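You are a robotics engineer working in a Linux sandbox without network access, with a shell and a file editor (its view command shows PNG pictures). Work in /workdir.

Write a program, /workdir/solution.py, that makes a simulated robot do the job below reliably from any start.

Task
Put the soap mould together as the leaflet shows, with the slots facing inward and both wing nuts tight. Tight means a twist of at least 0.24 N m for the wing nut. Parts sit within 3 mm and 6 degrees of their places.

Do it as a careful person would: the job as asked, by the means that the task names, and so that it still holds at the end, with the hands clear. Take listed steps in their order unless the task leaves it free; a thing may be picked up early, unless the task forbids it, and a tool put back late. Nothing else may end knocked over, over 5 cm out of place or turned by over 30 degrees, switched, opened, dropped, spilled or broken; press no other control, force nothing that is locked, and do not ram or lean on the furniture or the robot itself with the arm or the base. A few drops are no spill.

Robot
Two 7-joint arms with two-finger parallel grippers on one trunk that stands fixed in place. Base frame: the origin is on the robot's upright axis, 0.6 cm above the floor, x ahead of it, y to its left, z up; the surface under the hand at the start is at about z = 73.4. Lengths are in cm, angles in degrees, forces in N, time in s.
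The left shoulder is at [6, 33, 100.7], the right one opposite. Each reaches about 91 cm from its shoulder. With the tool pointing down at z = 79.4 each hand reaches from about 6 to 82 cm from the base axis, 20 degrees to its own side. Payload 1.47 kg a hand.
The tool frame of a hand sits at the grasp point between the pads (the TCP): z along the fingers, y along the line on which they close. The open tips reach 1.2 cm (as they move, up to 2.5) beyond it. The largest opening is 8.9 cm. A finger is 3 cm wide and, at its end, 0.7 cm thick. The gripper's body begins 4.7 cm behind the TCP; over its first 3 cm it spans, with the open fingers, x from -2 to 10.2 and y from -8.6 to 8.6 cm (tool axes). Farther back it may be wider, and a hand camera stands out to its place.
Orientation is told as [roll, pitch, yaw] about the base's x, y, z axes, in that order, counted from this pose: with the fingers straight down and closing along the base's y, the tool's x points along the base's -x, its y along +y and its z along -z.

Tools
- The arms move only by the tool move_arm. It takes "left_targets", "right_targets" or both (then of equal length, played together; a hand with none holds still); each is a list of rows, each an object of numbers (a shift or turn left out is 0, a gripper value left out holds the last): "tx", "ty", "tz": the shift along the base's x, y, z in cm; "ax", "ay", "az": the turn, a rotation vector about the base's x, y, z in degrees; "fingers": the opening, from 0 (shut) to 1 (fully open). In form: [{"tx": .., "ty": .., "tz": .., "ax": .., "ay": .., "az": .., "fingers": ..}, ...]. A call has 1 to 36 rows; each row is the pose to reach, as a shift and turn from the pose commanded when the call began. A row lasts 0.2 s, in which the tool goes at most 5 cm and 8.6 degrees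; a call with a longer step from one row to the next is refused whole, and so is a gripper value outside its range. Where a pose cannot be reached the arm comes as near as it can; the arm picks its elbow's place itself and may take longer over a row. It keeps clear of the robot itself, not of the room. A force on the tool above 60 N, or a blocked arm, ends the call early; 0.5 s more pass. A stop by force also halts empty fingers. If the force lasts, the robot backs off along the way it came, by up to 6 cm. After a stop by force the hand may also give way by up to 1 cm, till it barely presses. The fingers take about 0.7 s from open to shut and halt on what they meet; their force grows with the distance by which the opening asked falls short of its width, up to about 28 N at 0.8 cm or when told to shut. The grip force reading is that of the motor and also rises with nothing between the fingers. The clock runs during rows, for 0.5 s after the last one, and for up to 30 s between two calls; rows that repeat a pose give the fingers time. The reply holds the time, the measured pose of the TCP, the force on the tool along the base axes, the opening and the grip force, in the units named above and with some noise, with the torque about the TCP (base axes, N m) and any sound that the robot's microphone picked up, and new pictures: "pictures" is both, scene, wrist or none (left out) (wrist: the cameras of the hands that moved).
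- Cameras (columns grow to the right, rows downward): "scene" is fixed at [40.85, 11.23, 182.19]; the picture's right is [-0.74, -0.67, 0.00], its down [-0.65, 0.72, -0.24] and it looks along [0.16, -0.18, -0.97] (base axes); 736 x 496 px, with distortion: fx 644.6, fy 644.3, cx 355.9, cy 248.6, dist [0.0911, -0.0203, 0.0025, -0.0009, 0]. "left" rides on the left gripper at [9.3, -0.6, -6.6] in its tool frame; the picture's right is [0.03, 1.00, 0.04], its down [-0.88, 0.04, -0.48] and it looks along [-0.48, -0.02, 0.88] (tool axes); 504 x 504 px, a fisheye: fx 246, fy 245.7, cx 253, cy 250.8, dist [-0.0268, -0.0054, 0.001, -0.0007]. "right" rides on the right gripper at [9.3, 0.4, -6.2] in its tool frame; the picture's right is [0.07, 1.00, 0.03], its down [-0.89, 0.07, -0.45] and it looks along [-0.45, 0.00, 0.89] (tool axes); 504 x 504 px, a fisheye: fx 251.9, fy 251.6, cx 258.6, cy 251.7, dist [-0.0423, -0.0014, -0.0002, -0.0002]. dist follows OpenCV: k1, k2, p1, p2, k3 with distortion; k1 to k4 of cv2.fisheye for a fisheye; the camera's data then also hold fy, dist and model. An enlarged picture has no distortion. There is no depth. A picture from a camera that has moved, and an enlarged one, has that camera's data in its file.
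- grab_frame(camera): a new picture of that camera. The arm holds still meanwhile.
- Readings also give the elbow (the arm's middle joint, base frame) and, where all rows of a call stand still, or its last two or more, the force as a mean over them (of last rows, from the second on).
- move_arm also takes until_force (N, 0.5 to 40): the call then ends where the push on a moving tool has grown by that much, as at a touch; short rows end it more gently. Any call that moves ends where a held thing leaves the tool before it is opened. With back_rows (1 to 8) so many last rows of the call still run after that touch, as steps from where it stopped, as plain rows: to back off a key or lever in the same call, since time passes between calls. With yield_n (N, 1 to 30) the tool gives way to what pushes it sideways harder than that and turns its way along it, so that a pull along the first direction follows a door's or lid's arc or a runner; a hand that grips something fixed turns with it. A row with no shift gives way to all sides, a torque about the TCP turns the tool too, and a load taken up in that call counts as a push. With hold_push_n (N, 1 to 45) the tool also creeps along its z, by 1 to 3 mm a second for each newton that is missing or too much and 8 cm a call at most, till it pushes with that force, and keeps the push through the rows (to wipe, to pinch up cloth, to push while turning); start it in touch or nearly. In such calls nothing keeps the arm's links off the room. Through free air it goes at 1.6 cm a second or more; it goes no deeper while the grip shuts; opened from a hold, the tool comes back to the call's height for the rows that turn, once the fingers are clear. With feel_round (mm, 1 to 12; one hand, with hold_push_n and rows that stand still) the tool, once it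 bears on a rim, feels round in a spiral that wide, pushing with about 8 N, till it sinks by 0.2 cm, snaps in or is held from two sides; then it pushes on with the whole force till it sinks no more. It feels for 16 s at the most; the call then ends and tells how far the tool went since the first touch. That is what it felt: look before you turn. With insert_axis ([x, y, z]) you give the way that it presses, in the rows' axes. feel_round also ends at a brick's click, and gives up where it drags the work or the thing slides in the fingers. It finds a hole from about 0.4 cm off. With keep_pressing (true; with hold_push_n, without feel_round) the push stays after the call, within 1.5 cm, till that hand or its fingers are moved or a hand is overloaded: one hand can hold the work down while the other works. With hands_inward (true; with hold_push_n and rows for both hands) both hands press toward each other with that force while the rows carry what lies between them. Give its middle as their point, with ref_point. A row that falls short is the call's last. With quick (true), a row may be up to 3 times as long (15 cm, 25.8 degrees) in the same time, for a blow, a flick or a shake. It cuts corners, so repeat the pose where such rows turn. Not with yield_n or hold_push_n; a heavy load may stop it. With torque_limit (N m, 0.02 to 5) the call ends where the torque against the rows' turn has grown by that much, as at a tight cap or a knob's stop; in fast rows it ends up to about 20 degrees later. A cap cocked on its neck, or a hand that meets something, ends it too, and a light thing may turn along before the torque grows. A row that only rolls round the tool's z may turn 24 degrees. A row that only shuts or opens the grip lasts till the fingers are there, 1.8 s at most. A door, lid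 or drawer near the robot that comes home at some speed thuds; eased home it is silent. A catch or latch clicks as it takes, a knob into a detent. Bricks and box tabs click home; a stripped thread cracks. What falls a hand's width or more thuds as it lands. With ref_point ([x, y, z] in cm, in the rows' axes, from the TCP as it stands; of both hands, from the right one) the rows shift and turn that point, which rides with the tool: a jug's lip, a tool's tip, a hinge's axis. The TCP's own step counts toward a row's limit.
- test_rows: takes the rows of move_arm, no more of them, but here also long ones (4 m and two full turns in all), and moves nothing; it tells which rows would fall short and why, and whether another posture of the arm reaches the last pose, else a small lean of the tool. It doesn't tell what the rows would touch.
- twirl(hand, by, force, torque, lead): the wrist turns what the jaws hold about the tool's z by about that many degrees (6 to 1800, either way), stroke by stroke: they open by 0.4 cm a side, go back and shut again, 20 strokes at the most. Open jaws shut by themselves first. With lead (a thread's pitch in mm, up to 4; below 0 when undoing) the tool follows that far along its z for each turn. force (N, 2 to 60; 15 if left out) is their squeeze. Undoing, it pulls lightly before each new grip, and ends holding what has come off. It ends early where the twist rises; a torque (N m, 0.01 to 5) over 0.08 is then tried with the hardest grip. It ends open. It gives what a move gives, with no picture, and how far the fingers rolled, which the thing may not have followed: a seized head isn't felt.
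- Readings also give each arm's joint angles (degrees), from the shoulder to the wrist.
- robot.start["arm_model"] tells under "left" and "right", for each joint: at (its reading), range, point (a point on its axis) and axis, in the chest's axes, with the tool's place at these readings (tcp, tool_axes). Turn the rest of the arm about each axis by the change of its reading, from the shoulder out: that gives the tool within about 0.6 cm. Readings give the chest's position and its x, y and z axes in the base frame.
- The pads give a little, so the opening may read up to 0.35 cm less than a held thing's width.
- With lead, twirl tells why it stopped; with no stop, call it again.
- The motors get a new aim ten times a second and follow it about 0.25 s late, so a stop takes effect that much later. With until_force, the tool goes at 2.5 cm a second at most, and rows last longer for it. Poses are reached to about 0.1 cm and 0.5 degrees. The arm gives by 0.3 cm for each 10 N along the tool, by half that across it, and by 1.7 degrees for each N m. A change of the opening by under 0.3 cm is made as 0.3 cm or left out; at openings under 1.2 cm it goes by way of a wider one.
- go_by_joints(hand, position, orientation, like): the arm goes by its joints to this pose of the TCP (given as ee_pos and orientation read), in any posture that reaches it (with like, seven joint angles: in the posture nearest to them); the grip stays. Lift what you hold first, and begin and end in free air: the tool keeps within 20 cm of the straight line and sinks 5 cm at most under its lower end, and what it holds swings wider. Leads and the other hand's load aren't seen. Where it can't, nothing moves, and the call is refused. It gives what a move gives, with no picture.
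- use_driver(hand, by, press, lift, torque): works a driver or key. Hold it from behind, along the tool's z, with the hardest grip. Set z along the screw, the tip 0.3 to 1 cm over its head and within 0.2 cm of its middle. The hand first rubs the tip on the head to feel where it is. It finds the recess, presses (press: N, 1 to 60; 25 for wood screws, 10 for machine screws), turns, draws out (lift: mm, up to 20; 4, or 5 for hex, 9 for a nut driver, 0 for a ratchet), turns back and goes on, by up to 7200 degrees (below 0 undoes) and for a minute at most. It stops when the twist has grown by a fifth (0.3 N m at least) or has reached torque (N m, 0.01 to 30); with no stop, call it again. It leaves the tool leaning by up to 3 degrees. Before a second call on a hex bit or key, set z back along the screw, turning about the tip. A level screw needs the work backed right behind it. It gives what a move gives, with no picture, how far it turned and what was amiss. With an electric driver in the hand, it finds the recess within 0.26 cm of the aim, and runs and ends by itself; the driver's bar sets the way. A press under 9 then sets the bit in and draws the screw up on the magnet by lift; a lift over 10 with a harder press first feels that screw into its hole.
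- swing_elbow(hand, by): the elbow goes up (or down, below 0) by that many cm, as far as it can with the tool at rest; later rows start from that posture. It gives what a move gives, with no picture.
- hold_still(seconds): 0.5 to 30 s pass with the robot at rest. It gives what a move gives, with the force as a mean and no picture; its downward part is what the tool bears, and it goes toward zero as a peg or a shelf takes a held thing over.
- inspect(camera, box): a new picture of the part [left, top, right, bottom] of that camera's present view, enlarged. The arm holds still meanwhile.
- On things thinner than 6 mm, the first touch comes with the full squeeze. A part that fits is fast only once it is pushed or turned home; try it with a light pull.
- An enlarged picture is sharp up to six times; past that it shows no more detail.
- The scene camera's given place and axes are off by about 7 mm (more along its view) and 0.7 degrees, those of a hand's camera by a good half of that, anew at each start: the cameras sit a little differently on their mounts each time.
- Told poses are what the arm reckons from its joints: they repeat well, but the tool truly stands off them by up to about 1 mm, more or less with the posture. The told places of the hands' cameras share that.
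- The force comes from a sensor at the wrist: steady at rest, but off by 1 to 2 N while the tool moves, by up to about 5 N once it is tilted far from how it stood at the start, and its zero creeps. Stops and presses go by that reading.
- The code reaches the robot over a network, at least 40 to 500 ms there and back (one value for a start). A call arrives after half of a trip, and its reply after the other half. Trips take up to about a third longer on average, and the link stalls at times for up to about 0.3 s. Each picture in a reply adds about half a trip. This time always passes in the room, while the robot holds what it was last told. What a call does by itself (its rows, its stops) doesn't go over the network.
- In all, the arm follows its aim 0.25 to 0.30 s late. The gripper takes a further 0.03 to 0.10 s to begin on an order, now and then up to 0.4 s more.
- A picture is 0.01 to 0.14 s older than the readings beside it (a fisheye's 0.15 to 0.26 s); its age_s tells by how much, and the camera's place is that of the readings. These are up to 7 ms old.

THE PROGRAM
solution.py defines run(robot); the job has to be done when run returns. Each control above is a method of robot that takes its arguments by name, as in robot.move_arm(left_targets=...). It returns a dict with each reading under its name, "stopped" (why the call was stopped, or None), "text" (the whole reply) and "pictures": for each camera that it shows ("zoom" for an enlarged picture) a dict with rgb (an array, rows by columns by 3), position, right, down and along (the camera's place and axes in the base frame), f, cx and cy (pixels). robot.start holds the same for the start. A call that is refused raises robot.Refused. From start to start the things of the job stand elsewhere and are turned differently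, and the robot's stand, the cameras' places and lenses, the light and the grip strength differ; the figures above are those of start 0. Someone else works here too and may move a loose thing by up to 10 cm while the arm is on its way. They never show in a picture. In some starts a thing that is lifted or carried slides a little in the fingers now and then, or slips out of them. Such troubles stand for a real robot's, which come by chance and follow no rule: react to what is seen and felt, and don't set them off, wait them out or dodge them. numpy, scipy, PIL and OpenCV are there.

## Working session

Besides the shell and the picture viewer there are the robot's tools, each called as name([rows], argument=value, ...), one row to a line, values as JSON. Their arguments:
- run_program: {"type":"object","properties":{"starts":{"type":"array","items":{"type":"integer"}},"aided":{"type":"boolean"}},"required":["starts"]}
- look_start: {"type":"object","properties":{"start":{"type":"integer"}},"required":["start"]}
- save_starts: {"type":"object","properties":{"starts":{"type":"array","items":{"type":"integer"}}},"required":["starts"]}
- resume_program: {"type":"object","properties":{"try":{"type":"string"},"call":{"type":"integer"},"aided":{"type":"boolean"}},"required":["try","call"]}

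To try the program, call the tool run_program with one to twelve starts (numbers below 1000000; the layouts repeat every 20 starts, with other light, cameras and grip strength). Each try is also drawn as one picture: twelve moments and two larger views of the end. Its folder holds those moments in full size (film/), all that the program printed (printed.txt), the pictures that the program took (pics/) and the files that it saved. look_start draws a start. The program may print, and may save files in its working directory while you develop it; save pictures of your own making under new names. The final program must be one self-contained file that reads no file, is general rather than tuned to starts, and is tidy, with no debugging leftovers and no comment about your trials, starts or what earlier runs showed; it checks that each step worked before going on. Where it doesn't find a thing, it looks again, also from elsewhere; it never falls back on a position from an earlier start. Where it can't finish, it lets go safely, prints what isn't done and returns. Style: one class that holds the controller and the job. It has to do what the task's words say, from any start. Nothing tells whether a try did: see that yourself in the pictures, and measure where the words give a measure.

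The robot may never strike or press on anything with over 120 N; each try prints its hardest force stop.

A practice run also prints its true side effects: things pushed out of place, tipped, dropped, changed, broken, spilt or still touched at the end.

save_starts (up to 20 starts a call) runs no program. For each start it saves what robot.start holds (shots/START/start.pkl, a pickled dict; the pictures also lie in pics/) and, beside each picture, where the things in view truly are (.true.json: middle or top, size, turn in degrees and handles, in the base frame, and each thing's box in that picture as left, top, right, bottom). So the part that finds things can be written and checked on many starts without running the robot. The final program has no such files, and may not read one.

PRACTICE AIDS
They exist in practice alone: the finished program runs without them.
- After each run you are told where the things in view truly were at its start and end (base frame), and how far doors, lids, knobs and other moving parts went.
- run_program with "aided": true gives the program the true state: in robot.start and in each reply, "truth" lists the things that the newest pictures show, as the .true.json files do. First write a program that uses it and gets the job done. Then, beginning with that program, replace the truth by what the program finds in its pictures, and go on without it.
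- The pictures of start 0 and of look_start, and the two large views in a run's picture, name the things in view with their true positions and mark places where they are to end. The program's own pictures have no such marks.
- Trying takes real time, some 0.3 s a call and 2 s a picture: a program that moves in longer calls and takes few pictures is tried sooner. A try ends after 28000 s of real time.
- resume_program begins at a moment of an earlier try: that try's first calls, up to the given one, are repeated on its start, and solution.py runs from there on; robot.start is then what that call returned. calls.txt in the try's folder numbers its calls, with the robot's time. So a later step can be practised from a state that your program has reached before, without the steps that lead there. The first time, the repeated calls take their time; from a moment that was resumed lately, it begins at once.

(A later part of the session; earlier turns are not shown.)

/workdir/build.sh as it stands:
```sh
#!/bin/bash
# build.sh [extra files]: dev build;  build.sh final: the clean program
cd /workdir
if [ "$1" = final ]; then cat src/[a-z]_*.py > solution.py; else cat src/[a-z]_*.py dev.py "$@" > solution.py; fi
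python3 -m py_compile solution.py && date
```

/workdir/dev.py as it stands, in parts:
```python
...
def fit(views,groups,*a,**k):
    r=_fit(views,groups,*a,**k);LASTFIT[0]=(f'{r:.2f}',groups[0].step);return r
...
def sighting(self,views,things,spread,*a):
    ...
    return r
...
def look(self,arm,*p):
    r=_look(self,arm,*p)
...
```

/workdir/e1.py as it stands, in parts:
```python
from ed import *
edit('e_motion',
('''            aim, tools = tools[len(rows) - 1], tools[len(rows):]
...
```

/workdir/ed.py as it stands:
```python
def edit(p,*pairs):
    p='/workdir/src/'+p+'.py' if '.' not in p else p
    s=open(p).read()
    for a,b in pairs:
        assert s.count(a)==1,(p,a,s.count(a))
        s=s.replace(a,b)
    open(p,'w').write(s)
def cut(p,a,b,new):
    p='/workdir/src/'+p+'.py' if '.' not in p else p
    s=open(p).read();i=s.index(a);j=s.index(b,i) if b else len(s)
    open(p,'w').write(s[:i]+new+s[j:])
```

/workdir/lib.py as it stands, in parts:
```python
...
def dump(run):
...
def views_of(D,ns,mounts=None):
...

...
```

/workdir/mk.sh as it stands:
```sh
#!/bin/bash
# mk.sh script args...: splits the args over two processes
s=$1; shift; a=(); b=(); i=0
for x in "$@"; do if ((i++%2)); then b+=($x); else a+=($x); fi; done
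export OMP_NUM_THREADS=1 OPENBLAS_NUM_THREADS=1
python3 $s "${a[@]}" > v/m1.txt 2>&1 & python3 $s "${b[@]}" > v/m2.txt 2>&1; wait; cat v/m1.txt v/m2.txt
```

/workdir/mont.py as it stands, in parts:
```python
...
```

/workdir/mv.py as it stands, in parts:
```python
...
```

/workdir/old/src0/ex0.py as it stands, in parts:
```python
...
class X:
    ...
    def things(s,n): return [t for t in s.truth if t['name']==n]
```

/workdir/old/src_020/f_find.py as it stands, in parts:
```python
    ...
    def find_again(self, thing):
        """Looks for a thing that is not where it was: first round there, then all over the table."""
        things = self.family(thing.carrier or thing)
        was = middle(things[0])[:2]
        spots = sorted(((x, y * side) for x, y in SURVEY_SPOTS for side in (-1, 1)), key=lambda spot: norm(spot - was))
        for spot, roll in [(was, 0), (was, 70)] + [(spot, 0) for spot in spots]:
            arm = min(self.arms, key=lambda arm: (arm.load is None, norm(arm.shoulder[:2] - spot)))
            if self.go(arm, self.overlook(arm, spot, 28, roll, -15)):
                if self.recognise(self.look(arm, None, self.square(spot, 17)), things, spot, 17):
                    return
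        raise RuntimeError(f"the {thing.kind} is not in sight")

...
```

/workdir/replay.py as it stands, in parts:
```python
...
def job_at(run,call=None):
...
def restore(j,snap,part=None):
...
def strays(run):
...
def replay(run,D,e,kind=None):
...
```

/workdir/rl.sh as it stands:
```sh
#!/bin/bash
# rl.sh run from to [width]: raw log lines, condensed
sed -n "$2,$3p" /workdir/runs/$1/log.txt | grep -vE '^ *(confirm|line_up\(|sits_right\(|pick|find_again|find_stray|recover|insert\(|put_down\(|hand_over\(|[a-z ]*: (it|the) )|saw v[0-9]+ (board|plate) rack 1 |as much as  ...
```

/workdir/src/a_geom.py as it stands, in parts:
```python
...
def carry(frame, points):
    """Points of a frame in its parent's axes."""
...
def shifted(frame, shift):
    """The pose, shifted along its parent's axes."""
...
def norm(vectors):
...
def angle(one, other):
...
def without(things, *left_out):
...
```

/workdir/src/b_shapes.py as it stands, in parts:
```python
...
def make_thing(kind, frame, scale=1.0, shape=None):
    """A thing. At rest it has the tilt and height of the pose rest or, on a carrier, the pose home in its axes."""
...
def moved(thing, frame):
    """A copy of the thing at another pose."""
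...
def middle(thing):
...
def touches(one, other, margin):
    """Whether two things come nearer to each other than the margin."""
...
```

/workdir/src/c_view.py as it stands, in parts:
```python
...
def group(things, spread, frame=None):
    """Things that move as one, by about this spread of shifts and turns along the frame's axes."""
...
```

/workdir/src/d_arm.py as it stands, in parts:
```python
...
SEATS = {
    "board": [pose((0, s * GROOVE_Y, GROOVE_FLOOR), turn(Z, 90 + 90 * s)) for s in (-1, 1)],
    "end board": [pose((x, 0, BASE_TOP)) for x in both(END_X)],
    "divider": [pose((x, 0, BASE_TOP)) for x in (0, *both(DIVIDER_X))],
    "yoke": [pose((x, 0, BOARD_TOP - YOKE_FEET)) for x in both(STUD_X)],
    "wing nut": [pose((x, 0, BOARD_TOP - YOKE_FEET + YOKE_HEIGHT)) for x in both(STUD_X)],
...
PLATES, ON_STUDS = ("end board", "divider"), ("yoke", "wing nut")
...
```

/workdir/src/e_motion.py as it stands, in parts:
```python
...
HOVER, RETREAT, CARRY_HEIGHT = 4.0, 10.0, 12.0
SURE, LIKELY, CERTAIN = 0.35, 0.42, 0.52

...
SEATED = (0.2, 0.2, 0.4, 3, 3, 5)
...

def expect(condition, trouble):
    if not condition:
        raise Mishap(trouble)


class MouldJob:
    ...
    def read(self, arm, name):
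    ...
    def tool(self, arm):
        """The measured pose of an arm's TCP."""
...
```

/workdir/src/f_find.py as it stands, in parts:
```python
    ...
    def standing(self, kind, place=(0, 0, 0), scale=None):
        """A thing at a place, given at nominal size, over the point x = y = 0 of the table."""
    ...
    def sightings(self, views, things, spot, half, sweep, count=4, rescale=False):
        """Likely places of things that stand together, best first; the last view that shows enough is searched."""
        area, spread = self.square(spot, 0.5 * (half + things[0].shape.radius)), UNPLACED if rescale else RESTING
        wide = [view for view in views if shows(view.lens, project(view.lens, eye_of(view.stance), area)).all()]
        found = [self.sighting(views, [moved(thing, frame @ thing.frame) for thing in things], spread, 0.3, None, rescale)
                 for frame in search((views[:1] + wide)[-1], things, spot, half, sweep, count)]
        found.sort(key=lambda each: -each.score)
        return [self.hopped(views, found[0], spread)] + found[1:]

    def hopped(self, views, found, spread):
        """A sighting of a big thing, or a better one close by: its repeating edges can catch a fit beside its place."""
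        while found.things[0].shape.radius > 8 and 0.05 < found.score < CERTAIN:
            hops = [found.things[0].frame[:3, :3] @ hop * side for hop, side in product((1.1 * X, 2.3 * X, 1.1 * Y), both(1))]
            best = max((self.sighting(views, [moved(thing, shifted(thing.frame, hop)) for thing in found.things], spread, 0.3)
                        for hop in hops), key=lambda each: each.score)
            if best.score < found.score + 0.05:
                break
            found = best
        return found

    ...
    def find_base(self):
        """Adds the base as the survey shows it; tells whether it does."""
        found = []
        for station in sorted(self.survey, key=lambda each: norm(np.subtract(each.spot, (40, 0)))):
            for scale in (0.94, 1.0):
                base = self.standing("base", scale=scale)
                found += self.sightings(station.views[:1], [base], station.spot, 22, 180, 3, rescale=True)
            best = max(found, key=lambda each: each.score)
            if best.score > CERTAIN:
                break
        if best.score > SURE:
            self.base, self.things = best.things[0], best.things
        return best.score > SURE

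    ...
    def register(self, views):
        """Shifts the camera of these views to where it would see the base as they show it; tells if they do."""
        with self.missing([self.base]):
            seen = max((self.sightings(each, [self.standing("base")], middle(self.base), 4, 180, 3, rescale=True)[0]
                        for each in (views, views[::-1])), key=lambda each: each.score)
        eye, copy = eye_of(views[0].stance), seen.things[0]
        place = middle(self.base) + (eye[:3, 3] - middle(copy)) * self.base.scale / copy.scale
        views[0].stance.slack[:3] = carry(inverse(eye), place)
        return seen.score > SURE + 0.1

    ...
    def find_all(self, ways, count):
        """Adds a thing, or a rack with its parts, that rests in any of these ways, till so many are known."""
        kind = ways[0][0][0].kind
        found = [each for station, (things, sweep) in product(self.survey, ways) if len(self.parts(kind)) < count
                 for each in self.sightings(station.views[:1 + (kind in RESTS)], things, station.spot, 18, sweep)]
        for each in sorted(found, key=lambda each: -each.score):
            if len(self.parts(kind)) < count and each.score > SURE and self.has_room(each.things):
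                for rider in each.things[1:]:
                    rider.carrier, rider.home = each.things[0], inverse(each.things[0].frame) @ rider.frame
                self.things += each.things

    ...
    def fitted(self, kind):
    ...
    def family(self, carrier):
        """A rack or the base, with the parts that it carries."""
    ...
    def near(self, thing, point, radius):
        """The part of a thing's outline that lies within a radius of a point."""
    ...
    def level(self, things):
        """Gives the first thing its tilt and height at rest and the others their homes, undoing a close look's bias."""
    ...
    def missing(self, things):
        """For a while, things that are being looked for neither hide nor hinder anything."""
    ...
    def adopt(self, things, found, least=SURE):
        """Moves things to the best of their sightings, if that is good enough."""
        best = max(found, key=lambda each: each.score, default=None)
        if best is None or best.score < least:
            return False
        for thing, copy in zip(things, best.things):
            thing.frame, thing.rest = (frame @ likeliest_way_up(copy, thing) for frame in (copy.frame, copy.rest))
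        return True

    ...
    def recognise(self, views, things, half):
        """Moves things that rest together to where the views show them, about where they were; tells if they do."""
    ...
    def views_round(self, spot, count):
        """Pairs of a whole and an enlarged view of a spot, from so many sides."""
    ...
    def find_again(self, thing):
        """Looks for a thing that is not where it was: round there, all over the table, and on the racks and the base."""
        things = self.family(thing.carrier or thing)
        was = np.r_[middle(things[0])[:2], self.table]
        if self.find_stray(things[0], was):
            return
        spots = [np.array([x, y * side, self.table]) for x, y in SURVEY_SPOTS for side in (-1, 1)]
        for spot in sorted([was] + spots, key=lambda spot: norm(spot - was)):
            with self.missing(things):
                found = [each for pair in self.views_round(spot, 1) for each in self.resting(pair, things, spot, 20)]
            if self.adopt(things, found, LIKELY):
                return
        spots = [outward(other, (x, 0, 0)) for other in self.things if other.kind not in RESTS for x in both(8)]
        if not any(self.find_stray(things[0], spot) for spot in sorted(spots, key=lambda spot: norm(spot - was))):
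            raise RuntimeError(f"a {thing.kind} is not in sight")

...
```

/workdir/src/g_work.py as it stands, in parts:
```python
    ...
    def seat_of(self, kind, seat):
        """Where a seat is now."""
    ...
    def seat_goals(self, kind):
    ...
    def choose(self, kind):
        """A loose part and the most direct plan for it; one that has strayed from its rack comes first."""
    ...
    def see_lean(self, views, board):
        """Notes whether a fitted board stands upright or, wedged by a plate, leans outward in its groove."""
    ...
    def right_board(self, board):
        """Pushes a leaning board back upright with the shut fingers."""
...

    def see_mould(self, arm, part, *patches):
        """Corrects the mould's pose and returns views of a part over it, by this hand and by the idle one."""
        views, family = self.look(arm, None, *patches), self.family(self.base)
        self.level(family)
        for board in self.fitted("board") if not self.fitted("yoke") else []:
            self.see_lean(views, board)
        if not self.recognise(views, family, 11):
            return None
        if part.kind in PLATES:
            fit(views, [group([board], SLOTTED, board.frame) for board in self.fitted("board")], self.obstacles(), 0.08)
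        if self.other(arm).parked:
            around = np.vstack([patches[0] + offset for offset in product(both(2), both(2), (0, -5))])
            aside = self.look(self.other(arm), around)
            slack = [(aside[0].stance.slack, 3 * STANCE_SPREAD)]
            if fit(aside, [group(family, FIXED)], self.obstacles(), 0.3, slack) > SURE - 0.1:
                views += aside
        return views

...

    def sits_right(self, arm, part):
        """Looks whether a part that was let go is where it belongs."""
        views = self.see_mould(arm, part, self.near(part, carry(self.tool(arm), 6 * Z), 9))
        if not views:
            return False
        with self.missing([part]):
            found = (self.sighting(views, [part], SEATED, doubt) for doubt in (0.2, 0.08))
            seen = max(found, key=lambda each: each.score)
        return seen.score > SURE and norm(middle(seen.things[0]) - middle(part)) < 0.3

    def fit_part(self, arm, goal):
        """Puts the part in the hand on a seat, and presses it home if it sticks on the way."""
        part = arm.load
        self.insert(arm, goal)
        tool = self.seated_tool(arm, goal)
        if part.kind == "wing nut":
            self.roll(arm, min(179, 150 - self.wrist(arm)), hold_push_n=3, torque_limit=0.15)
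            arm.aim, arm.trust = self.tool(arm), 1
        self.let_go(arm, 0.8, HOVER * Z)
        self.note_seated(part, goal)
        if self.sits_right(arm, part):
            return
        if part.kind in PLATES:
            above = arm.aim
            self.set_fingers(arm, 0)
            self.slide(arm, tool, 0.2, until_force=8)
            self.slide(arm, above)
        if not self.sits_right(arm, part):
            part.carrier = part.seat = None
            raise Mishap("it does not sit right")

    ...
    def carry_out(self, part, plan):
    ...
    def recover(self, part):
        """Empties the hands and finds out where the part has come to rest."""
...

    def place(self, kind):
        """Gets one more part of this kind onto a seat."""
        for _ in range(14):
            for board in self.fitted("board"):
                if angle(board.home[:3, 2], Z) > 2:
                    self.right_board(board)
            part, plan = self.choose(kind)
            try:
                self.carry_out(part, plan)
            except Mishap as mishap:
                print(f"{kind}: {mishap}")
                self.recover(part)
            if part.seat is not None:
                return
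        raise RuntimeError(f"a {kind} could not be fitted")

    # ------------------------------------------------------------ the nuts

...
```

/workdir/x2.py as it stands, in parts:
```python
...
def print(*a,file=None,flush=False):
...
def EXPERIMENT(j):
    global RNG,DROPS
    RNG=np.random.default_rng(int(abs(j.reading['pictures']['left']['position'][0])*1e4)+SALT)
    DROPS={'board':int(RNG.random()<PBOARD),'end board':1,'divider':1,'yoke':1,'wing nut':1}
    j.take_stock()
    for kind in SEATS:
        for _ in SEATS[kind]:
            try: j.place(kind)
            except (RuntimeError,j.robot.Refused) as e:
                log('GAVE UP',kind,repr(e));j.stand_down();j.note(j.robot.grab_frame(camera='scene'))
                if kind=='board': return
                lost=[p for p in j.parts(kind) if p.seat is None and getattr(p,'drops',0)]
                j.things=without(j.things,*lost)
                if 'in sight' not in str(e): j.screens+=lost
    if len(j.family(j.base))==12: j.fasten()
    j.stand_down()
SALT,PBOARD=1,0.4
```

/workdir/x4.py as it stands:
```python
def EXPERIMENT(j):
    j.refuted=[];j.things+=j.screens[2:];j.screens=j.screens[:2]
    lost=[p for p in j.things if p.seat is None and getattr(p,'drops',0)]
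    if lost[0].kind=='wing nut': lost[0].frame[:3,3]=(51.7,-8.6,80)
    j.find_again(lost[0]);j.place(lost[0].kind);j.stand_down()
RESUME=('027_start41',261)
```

```bash
cd /workdir && ./rl.sh 029_start41 1 60 170 | head -40
```

```text
saw v5 base 4 .66/1 moved [.01 .01 -.12] [-. -.1 -.1] TRUE [.02 -.03 .17]
saw v5 end board 1 .79/16 moved [.22 . -.59] [.3 -3.6 -.1] TRUE [.1 .01 -.02]
place(end board) t=700 call=276
choose -> [end board<[50.69 -12.03 76.9][-163.5 -88. -4.3]> plan()] 
push(end board<[50.69 -12.03 76.9][-163.5 -88. -4.3]>, right, [<[53.1 -11.51 84.2][180. . 103.]> <[53.1 -11.51 80.2][180. . 103.]> <[52.9 -10.65 80.2][180. . 103.]> <[52.
play short <[53.1 -11.51 79.2][. . -77.]> at <[53.14 -11.54 79.69][-.1 . -76.9]> [1. -.3 .2] [24.7 23. -.2 117. .1 40.1 -78.7]
saw v11 base 4 .67/1 moved [-.02 -.03 -.12] [-.1 -. .] TRUE [-.01 -.01 .17]
saw v11 end board 1 .72/16 moved [-.12 .38 .17] [-.4 1.1 -.5] TRUE [.04 -.02 .06]
choose -> [end board<[49.94 -8.09 76.77][-176.6 -89.2 8.4]> plan(left w1 pt[. -. 2.5] at<[52.36 -7.58 78.43][. . 11.8]> ~ right w0 pt[-. . 4.35] at<[54.71 -15.92 82.47][-
saw v13 end board 1 .84/1 moved [.07 -.01 .1] [.2 .1 .] TRUE [-.05 -.06 -.01]
set_fingers -> 6.13 
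saw v15 end board 1 .78/2 moved [. -.02 .12] [-.2 -.9 -.1] TRUE [-.02 .09 -.12]
saw v19 end board 1 .55/2 moved [.14 -.05 -.12] [-.1 -.8 -.] TRUE [-.08 -.06 -.13]
set_fingers -> 1.01 
set_fingers -> 7.73 
saw v22 base 4 .44/5 moved [-. -.08 -.06] [-.1 .2 -.4] TRUE [-.08 -.04 .11]
saw v23 end board 1 .53/22 moved [-.12 .03 -.01] [.2 1.2 .2] TRUE [-.05 -.02 -.01]
lower -> 2.48 entry 5.04 short 2.40 F [.2 2.6 2.3] off [-.39 -.12] [-.22 -.27 -.06]
set_fingers -> 1.71 
saw v25 base 5 .52/3 moved [-.16 .1 -.01] [-.1 .1 -.1] TRUE [-.01 -.07 .05]
seated? [v24 v25 v26] .52 [.04 .01 .02] [.3 -.3 .4] TRUE [.03 -.04 .03]
seated? [v24 v25 v26] .53 [.05 -.05 .02] [.2 1.1 .4] TRUE [.03 -.04 .03]
sits_right -> True 
stand_down() t=931 call=350
set_fingers -> 2.07 
```

```bash
cd /workdir && grep -n -A4 "lower" dev.py | cut -c1-330 | head -12; python3 mv.py 3 0.9 029_41:21 029_41:22 029_41:23; sed -i "s/^RESUME.*/RESUME=('027_start45',1129)/" x4.py; ./build.sh x4.py
```

```text
100:trace('lower',lambda j,r,arm,tool,entry,short,*a:f"entry {entry:.2f} short {short:.2f} F {j.read(arm,'force')} off {carry(inverse(tool),j.tool(arm)[:3,3])[:2]} {rotvec(tool[:3,:3].T@j.tool(arm)[:3,:3])}",False)
101-_fasten=MouldJob.fasten
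102-def fasten(self):
103-    _fasten(self)
104-    if 'RECHECK' in globals(): log('tighten check');self.nudge(self.left,3);self.nudge(self.left,-1);log('tighten check')
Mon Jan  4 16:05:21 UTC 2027
```

View /workdir/v/a.png

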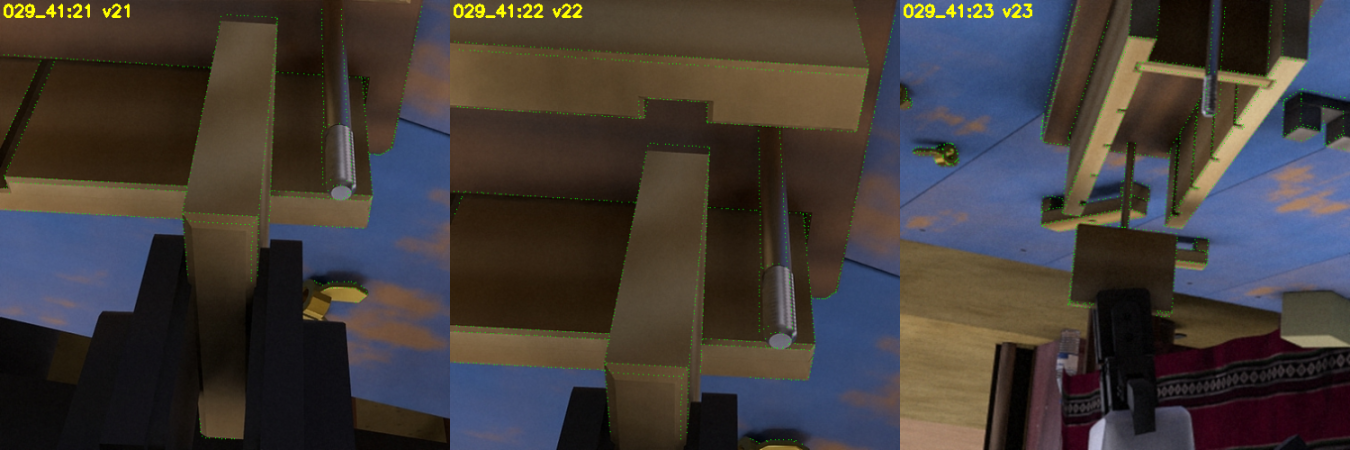

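resume_program(try="027_start45", call=1129, aided=true)

```text
start 45: the program ran to its end; ended at 2702 s after 112 calls; force stops 0; side effects: none; picture: runs/030_start45/film.png
truly, at the start (base frame, cm): mould base middle [46.7, 5.4, 78.7], turned -70.0 degrees; slotted board middle [64.3, 10.6, 77.5], turned -83.0 degrees; end board middle [50.8, 43.5, 76.9], turned 90.0 degrees; wooden yoke middle [46.4, -24.1, 75.0], turned -90.0 degrees; slotted board middle [69.7, 11.3, 77.5], turned -83.0 degrees; end board middle [50.7, 27.6, 76.9], turned 90.0 degrees; wooden yoke middle [64.6, -19.9, 75.0], turned 172.0 degrees; white divider middle [50.8, 39.5, 77.8], turned 90.0 degrees; white divider middle [50.8, 35.6, 77.8], turned 90.0 degrees; white divider middle [50.8, 31.6, 77.8], turned 90.0 degrees; wing nut middle [44.4, -31.3, 74.6], turned 44.0 degrees; wing nut middle [61.6, -9.4, 74.6], turned 25.0 degrees; divider rack middle [50.8, 35.6, 75.0], turned -90.0 degrees; board rack middle [67.0, 10.9, 75.0], turned -83.0 degrees
truly, at the end (base frame, cm): mould base middle [46.7, 5.4, 78.7], turned -70.0 degrees; slotted board middle [43.6, 4.2, 78.0], turned -70.0 degrees; end board middle [42.6, 16.4, 78.5], turned 111.0 degrees; wooden yoke middle [51.5, -7.6, 80.9], turned -70.0 degrees; slotted board middle [49.8, 6.5, 78.0], turned 111.0 degrees; end board middle [50.8, -5.7, 78.5], turned 111.0 degrees; wooden yoke middle [41.9, 18.3, 80.9], turned 111.0 degrees; white divider middle [44.7, 10.7, 79.4], turned 111.0 degrees; white divider middle [37.3, -6.2, 77.2], turned -69.0 degrees; white divider middle [46.7, 5.3, 79.4], turned 111.0 degrees; wing nut middle [51.5, -7.6, 83.8], turned 21.0 degrees; wing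 nut middle [41.9, 18.3, 83.8], turned -159.0 degrees; divider rack middle [50.7, 35.7, 75.0], turned -90.0 degrees
wing nut: it is not where it was
```

```bash
cd /workdir && ./rl.sh 030_start45 1 60 170 | head -30
```

```text
saw v5 base 11 .60/1 moved [.04 .07 -.11] [-.1 -.1 -.1] TRUE [-.01 .03 .06]
saw v5 wing nut 1 .69/16 moved [-4. .73 .36] [20. 90.8 -17.8] TRUE [-.04 .07 -.01]
place(wing nut) t=2453 call=1146
choose -> [wing nut<[51.84 -9.57 76.04][-. . 20.3]> plan(right wNone pt[-.01 -.07 2.09] at<[52.34 -11.01 79.97][.4 9.6 -69.6]>)] 
saw v7 wing nut 1 .63/6 moved [4.3 -3.81 -1.41] [17.7 -118.1 -118.1] TRUE [-4.74 1.3 2.43]
choose -> [wing nut<[57.19 -11.65 74.67][90. -. -142.6]> plan(right wNone pt[.18 .45 .96] at<[56.52 -11.28 76.8][-3.7 -10.7 124.7]>)] 
NOT SEEN v9 wing nut 1 .03/2 moved [. . .] [. . .] TRUE [-4.74 1.3 2.43]
MISHAP it is not where it was
saw v15 base 11 .58/1 moved [-.01 -.02 -.09] [-.1 -.1 -.1] TRUE [-.02 .04 .04]
saw v15 wing nut 1 .72/16 moved [2.96 1.32 4.94] [-89.3 -14. -14.3] TRUE [-.04 .02 .04]
choose -> [wing nut<[51.84 -9.52 75.99][-.2 .2 -160.7]> plan(right wNone pt[. .07 2.16] at<[52.61 -11.65 79.02][-.6 -40.9 110.7]>)] 
saw v17 wing nut 1 .75/1 moved [.03 .07 .1] [-.1 -. .7] TRUE [-.03 .1 -.06]
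set_fingers -> 3.6 
play short <[56. -24. 75.88][-.5 -41. 111.4]> at <[56.01 -23.99 76.93][-.3 -41.1 111.4]> [1. -.4 -.1] [-14.5 38. 12. 103.4 33.5 62.9 43.]
set_fingers -> 6.16 
saw v23 base 11 .61/1 moved [.04 .02 -.1] [-. -.1 .1] TRUE [.01 .02 .04]
saw v23 wing nut 1 .75/8 moved [.01 -.03 -.04] [-. .8 -179.3] TRUE [-.06 .03 -.05]
choose -> [wing nut<[55.16 -21.83 73.89][. . 20.9]> plan(right w0 pt[. . 1.7] at<[55.17 -21.83 76.88][-. . -69.1]> to<[41.86 18.29 85.25][. .1 -69.5]> seat 1 cost .00)] 
saw v25 wing nut 1 .69/1 moved [.04 .03 .05] [.4 -. -.] TRUE [-.09 -. -.13]
set_fingers -> 3.72 
saw v28 base 11 .56/1 moved [-.02 -.04 -.07] [.1 . -.] TRUE [-.05 .02 .02]
saw v29 wing nut 1 .69/2 moved [.03 .1 -.] [-.3 -.1 -.] TRUE [-.06 -.01 -.12]
play short <[41.95 18.21 85.04][-.2 .4 -69.5]> at <[41.91 18.24 85.89][-.1 .5 -69.2]> [.8 .5 -.1] [37. 38.3 23.9 84.3 -16.2 60.5 -46.6]
lower -> .651 entry 1.29 short -.20 F [.8 .5 -.1] off [.05 -.03] [-.12 .08 -.32]
set_fingers -> 4.6 
saw v31 base 12 .61/1 moved [-.03 -.04 .] [-.1 .1 .2] TRUE [-.09 .02 -.06]
seated? [v30 v31 v32] .64 [-.01 .02 -.02] [.7 -.2 -.] TRUE [-.01 .01 -.17]
seated? [v30 v31 v32] .64 [-.01 .02 -.02] [.7 -.2 -.] TRUE [-.01 .01 -.17]
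sits_right -> True 
```

```bash
cd /workdir && ./rl.sh 027_start45 160 280 230 | grep -E "DROP|saw v[0-9]+ divider|seated|place\(|choose" | sed -E 's/ plan\(.*(seat [0-9N]).*/ \1/' | cut -c1-130;  grep -n "divider" runs/027_start45/log.txt | tail -3 | cut -c1-150; cat > t12.py <<'E'
exec(open('/workdir/lib.py').read())
D=dump('runs/027_start45');last=None
for n,v in enumerate(D['views']):
    T=sorted(tuple(t['centre']) for t in v.get('truth') or [] if 'white div' in t['name'])
    if n>130 and any(t[2]<78.5 for t in T): print(n,T);break
E
python3 t12.py
```

```text
place(divider) t=572 call=284
choose -> [divider<[50.84 31.58 74.44][-. -. 89.8]> seat 0
DROP divider 1 25
saw v95 divider 1 .73/9 moved [.01 .02 -8.98] [-.9 1.3 -.2] TRUE [-.04 -.02 -.01]
choose -> [divider<[50.78 31.67 74.44][-.8 1. 89.7]> seat 0
saw v97 divider 1 .60/1 moved [-.02 .02 -.02] [.2 .4 .3] TRUE [-.02 -.03 .01]
saw v101 divider 1 .66/2 moved [-.02 .05 .12] [.3 -. .1] TRUE [-.09 .02 -.11]
seated? [v102 v103 v104] .59 [.01 .01 .03] [.2 -.7 .4] TRUE [-.05 -.01 .05]
seated? [v102 v103 v104] .60 [.01 .01 .03] [.2 -.7 .4] TRUE [-.05 -.01 .05]
place(divider) t=667 call=342
choose -> [divider<[50.83 35.55 74.42][-. . 89.7]> seat 1
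DROP divider 2 28
saw v112 divider 1 .91/34 moved [3.29 .14 -9.41] [-2.4 -91.5 .4] TRUE [-.05 -.03 -.02]
choose -> [divider<[50.74 38.79 76.42][-93.4 -88.3 -178.]> plan(left wNone pt[.13 -. 3.5] at<[50.66 35.37 78.16][-.6 . -88.]>)] 
saw v114 divider 1 .77/1 moved [.02 .02 -.06] [.1 -. -.1] TRUE [-.04 -.09 -.04]
saw v120 divider 1 .90/9 moved [-.03 .74 .03] [.2 -2.1 178.3] TRUE [-.03 .03 -.05]
choose -> [divider<[49.33 59.43 74.05][15. 90. -75.2]> seat 1
saw v122 divider 1 .71/1 moved [-.02 . -.03] [. -. .] TRUE [-.03 -. -.07]
saw v124 divider 1 .58/2 moved [.05 .01 .04] [-. .5 -.1] TRUE [.03 .05 -.02]
saw v128 divider 1 .61/2 moved [.01 -.01 .02] [-.1 -.3 .] TRUE [-.05 .07 -.04]
saw v132 divider 1 .80/2 moved [-.04 -.05 .07] [-.1 . -.] TRUE [-.02 -.02 -.1]
seated? [v133 v134 v135] .74 [.01 -.01 .01] [-. .1 .1] TRUE [.01 -.02 .04]
seated? [v133 v134 v135] .74 [.01 -.01 .01] [-. .1 .1] TRUE [.01 -.02 .04]
place(divider) t=896 call=459
choose -> [divider<[50.78 39.62 74.43][. .1 89.4]> seat 2
DROP divider 26 26
saw v143 divider 1 .68/38 moved [-. -2.35 -5.89] [-.1 -91.3 -154.8] TRUE [-.06 -. -.03]
284:       saw v145 divider 1 0.58/1 moved [ 0.01 -0.02  0.02] [-0.1 -0.1 -0. ] TRUE [-0.04  0.   -0.03]
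291:       saw v149 divider 1 0.66/2 moved [-0.03 -0.02  0.02] [-0.4  0.1  0.1] TRUE [-0.03 -0.02 -0.07]
296:   sits_right(left, divider<[44.77 10.76 76.08][  0.   -0.  -69.3]>) t=1035 call=511 cpu=170
131 [(46.7, 5.3, 79.4), (48.8, -0.1, 85.7), (50.7, 39.7, 77.8)]
```

```bash
cd /workdir && cat > t12.py <<'E'
exec(open('/workdir/lib.py').read())
D=dump('runs/027_start45');last=None
for n,v in enumerate(D['views']):
    T=sorted(tuple(t['centre']) for t in v.get('truth') or [] if 'white div' in t['name'])
    if n>152 and any(t[2]<78.5 for t in T): print(n,T);break
E
python3 t12.py; ./rl.sh 027_start45 566 582 200
```

```text
271 [(37.3, -6.2, 77.2), (44.7, 10.7, 79.4), (46.7, 5.3, 79.4)]
saw v267 base 11 .65/1 moved [.01 -.01 -.12] [-. -.1 -.] TRUE [-.05 .05 .07]
saw v267 wing nut 1 .43/33 moved [-.76 .01 -.43] [.4 5.5 -.1] TRUE [-2.53 -.95 .38]
choose -> [wing nut<[52.14 1.32 78.6][-.4 -66.8 22.7]> plan(left wNone pt[-1.53 . 1.89] at<[49.22 .12 78.74][.3 . 21.8]>)] 
saw v269 wing nut 1 .53/1 moved [.11 -.03 -.23] [-.8 . -.4] TRUE [-2.77 -1.03 .37]
set_fingers -> .29 
play short <[38. -6. 75.44][.3 . 20.9]> at <[38.05 -5.98 76.69][.2 . 21.1]> [.4 .2 .3] [43. 25. 7.7 120.4 -5.7 35.2 -104.3]
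set_fingers -> 2.79 
```

```bash
cd /workdir && cat > t13.py <<'E'
__name__='x';exec(open('/workdir/replay.py').read())
R={}
for run in sys.argv[1:]:
    seen=set()
    for D,e in strays(run):
        if 'arg' not in e or e['arg'] in seen: continue
        j=job_at(run);restore(j,e['before'])
        if norm((e['spot']-middle(j.base))[:2])>15 or len(j.fitted('board'))<2: continue
        seen.add(e['arg']);V=views_of(D,range(*e['views']));lost=j.things[e['arg']];j.things=without(j.things,lost)
        if lost is j.base or not j.recognise(V,j.family(j.base),6): continue
        T=[t for n in range(*e['views']) for t in D['views'][n].get('truth') or []]
        for kind in SEATS:
            for s in range(len(SEATS[kind])):
                p=next((p for p in j.fitted(kind) if p.seat==s),None) or make_thing(kind,j.seat_of(kind,s),j.scale)
                if p.seat is None and (kind==lost.kind or kind=='wing nut'): continue
                with j.missing([p]): f=j.sighting(V,[p],SEATED,.15)
                R.setdefault((kind,p.seat is not None),[]).append(round(f.score*(norm(middle(f.things[0])-middle(p))<.4),2))
for k,v in sorted(R.items()): print(k,len(v),np.sort(v)[:8] if k[1] else np.sort(v)[::-1][:8],np.median(v))
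E
OMP_NUM_THREADS=1 timeout 500 python3 t13.py 027_start4{2,5,8,9} 027_start57 024_start{0,10,16,7}
```

```text
('board', True) 62 [0.22 0.31 0.31 0.53 0.54 0.54 0.55 0.55] 0.62
('divider', False) 28 [0.21 0.2  0.2  0.2  0.19 0.19 0.18 0.18] 0.17
('divider', True) 41 [0.6  0.6  0.61 0.61 0.62 0.62 0.62 0.63] 0.68
('end board', False) 2 [0.24 0.15] 0.195
('end board', True) 47 [0.4  0.46 0.46 0.46 0.49 0.51 0.53 0.53] 0.58
('wing nut', True) 1 [0.57] 0.57
('yoke', False) 44 [0.13 0.11 0.11 0.09 0.08 0.06 0.06 0.05] 0.02
('yoke', True) 8 [0.56 0.59 0.61 0.61 0.63 0.64 0.66 0.68] 0.62
```

```bash
cd /workdir && python3 - <<'E'
exec(open('/workdir/ed.py').read())
cut('g_work','    def place(self, kind):','    # ------------------------------------------------------------ the nuts','''    def review(self):
        """Looks the mould over from all sides, and then for any part that has been knocked off its seat."""
        views = [view for pair in self.views_round(middle(self.base), 3) for view in pair]
        for part in self.family(self.base)[1:] if self.follow_mould(views) else []:
            if self.seen_seated(views, part).score < GONE:
                part.carrier = part.seat = None
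                self.recover(part)

    def place(self, kind):
        """Gets one more part of this kind onto a seat."""
        fell_on_mould = False
        for _ in range(14):
            for board in self.fitted("board"):
                if angle(board.home[:3, 2], Z) > 2:
                    self.right_board(board)
            part, plan = self.choose(kind)
            fell_on_mould |= any(touches(part, other, 1.5) for other in self.family(self.base)[1:])
            try:
                self.carry_out(part, plan)
            except Mishap as mishap:
                print(f"{kind}: {mishap}")
                self.recover(part)
            if part.seat is not None:
                break
        else:
            raise RuntimeError(f"the {kind} could not be fitted")
        if fell_on_mould:
            self.review()

    def assemble(self):
        """Fits the parts in the leaflet's order."""
        for _ in range(16):
            wanted = [kind for kind in SEATS if self.seat_goals(kind)]
            if not wanted:
                return
            self.place(wanted[0])
        raise RuntimeError("the parts do not stay on their seats")

''')
cut('g_work','    def see_mould(self','''        if part.kind in PLATES:
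            fit(views, [group([board]''','''    def follow_mould(self, views):
        """Corrects the mould's pose and the lean of its boards; tells whether the views show it."""
        self.level(self.family(self.base))
        for board in self.fitted("board") if not self.fitted("yoke") else []:
            self.see_lean(views, board)
        return self.recognise(views, self.family(self.base), 11)

    def see_mould(self, arm, part, *patches):
        """Follows the mould and returns views of a part over it, by this hand and by the idle one; or None."""
        views, family = self.look(arm, None, *patches), self.family(self.base)
        if not self.follow_mould(views):
            return None
''')
cut('g_work','    def sits_right(self','    def fit_part(','''    def seen_seated(self, views, part):
        with self.missing([part]):
            return best_of(self.sighting(views, [part], SEATED, doubt) for doubt in (0.2, 0.08))

    def sits_right(self, arm, part):
        """Looks whether a part that was let go is where it belongs."""
        views = self.see_mould(arm, part, self.near(part, carry(self.tool(arm), 6 * Z), 9))
        seen = views and self.seen_seated(views, part)
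        return bool(seen) and seen.score > SURE and norm(middle(seen.things[0]) - middle(part)) < 0.3

''')
edit('g_work',('''            for kind in SEATS:
                while self.seat_goals(kind):
                    self.place(kind)
''','''            self.assemble()
'''))
edit('e_motion',('SURE, LIKELY, CERTAIN = 0.35,','GONE, SURE, LIKELY, CERTAIN = 0.26, 0.35,'),('''def expect(''','''def best_of(sightings):
    return max(sightings, key=lambda each: each.score, default=None)


def best_first(sightings):
    return sorted(sightings, key=lambda each: -each.score)


def expect('''))
import re
s=open('/workdir/src/f_find.py').read()
s=s.replace('''        found.sort(key=lambda each: -each.score)
        return [self.hopped(views, found[0], spread)] + found[1:]''','''        best, *others = best_first(found)
        return [self.hopped(views, best, spread)] + others''')
s=s.replace('sorted(found, key=lambda each: -each.score)','best_first(found)').replace('max(found, key=lambda each: each.score, default=None)','best_of(found)').replace('max(found, key=lambda each: each.score)','best_of(found)')
s=s.replace('''best = max((self.sighting(views, [moved(thing, shifted(thing.frame, hop)) for thing in found.things], spread, 0.3)
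                        for hop in hops), key=lambda each: each.score)''','''best = best_of(self.sighting(views, [moved(thing, shifted(thing.frame, hop)) for thing in found.things], spread, 0.3)
                           for hop in hops)''')
s=s.replace('''seen = max((self.sightings(each, [self.standing("base")], middle(self.base), 4, 180, 3, rescale=True)[0]
                        for each in (views, views[::-1])), key=lambda each: each.score)''','''seen = best_of(self.sightings(each, [self.standing("base")], middle(self.base), 4, 180, 3, rescale=True)[0]
                           for each in (views, views[::-1]))''')
s=s.replace('f"a {thing.kind} is not in sight"','f"the {thing.kind} is not in sight"')
open('/workdir/src/f_find.py','w').write(s)
s=open('/workdir/x2.py').read()
s=s.replace("SALT,PBOARD=1,0.4","SALT,PBOARD=2,0.3").replace("        for _ in SEATS[kind]:\n","        for _ in SEATS[kind]:\n            if not j.seat_goals(kind): break\n").replace("if kind=='board': return","if kind=='board' or 'in sight' not in str(e) or kind=='yoke': return")
open('/workdir/x2.py','w').write(s)
E
grep -n -B1 -A6 "seated?" dev.py | cut -c1-220; (OMP_NUM_THREADS=1 timeout 280 ./mk.sh mock.py 14 3 2>&1 | tail -4 | cut -c1-250); ./build.sh x2.py
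```

```text
76-    r=_sighting(self,views,things,spread,*a)
77:    if spread==SEATED: d=inverse(things[0].frame)@r.things[0].frame;log('seated?',brief(views),f'{r.score:.2f}',middle(r.things[0])-middle(things[0]),rotvec(d[:3,:3]).round(1),true_off(self,things[0]))
78-    return r
79-MouldJob.sighting=sighting
80-_nudge=MouldJob.nudge
81-def nudge(self,arm,d):
82-    _nudge(self,arm,d);log(f'nudge {d:.0f} j7 {self.wrist(arm):.0f} twist {self.twist(arm):.3f} other {self.twist(self.other(arm)):.3f}',self.read(arm,'force'),self.read(self.other(arm),'force'))
83-MouldJob.nudge=nudge
14 14 1 bL10 bL20 eL0 eL0 dL0 dL0 dL0 yR0 yR20 wR20>60 wR0 wR''''27! wL40>40 wL0 cpu 16 calls 258 near 99 
Stopped: no end board can be taken
Not done: 2 x end board to fit, 3 x divider to fit, 2 x yoke to fit, 2 x wing nut to fit, 2 x wing nut to tighten
3 8 1 bR10 bR10 cpu 1 calls 32 near 99 
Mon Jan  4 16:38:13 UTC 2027
```

```bash
cd /workdir && (OMP_NUM_THREADS=1 timeout 400 ./mk.sh mock.py 0 1 2 4 5 6 7 8 9 10 11 12 13 15 16 17 18 19 2>&1 | grep -v "^Not done\|^The mould" | cut -c1-130); ./build.sh x2.py
```

```text
0 14 1 bR10 bR10 eL0 eL0 dL0 dL0 dL0 yR0 yR0 wR40>40 wR0 wR10>60 wR0 cpu 5 calls 245 near 99 
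2 14 1 bL0 bL0 eL0 eL0 dL0 dL0 dL0 yR0 yR10>10 yL0 wL40>40 wL0 wR40>40 wL0 cpu 7 calls 273 near 99 
Stopped: no board can be taken
5 11 0  cpu 0 calls 5 near 99 
7 14 1 bL0 bL0 eL0 eL0 dL0 dL0 dL0 yR0 yR0 wR40>40 wR0 wR30>30 wR40>40 wR0 cpu 8 calls 253 near 99 
9 14 1 bR0 bL0 eL0 eL0 dL0 dL0 dL0 yL0 yR0 wR40>40 wR0 wR40>40 wR0 cpu 6 calls 247 near 99 
11 14 1 bR0 bR0 eL0 eL0 dL0 dL0 dL0 yR10 yR0 wR40>40 wR0 wR30>40 wR0 cpu 6 calls 245 near 99 
13 14 1 bL0 bL0 eL0 eL0 dL0 dL0 dL0 yR0 yL40>40 yL10 wR40>40 wR0 wR60>30 wL0 cpu 6 calls 262 near 99 
16 14 1 bR0 bR0 eL0 eL0 dL0 dL0 dL0 yR10 yR0 wR30>40 wR0 wR10>10 wR40>40 wR0 cpu 9 calls 258 near 99 
18 14 1 bL0 bL10 eL0 eL0 dL0 dL0 dL0 yR0 yR10 wR40>40 wR0 wR''10>10 wL40>40 wL0 cpu 9 calls 262 near 99 
1 14 1 bR0 bR10 eL0 eL10 dL0 dL0 dL10 yR0 yR0 wR40>40 wR0 wR40>40 wR0 cpu 5 calls 244 near 99 
4 14 1 bR0 bR0 eL0 eL0 dL0 dL0 dL0 yL0 yR0 wR40>40 wR0 wR40>40 wR0 cpu 5 calls 245 near 99 
6 14 1 bR0 bR10 eL0 eL0 dL0 dL0 dL0 yR0 yR0 wR40>40 wR0 wR''10>10 wR40>40 wR0 cpu 9 calls 258 near 99 
8 14 1 bR10 bR10 eL0 eL0 dL0 dL0 dL0 yR10 yR0 wR40>40 wR0 wR0>0 wR40>40 wR0 cpu 9 calls 258 near 99 
10 14 1 bL0 bL0 eL0 eL0 dL0 dL0 dL0 yR10 yR20 wR40>40 wR0 wR10>10 wR40>40 wL0 cpu 9 calls 256 near 99 
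12 14 1 bR0 bR0 eL0 eL0 dL0 dL0 dL0 yR0 yR0 wR40>40 wR0 wR0>0 wR40>40 wR0 cpu 9 calls 256 near 99 
15 14 1 bR10 bR20 eL0 eL10 dL0 dL0 dL0 yR0 yR50 wR40>40 wR0 wR40>40 wL0 cpu 7 calls 251 near 99 
17 14 1 bR0 bR0 eL10 eL0 dL10 dL10 dL10 yR10 yR10 wR10>10 wR40>40 wR0 wR''0>0 wR40>40 wR0 cpu 12 calls 266 near 99 
19 14 1 bL10 bL30 eL0 eL0 dL0 dL0 dL0 yR0 yR10 wR40>40 wR0 wR50>30 wL0 cpu 6 calls 250 near 99 
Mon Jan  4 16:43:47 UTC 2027
```

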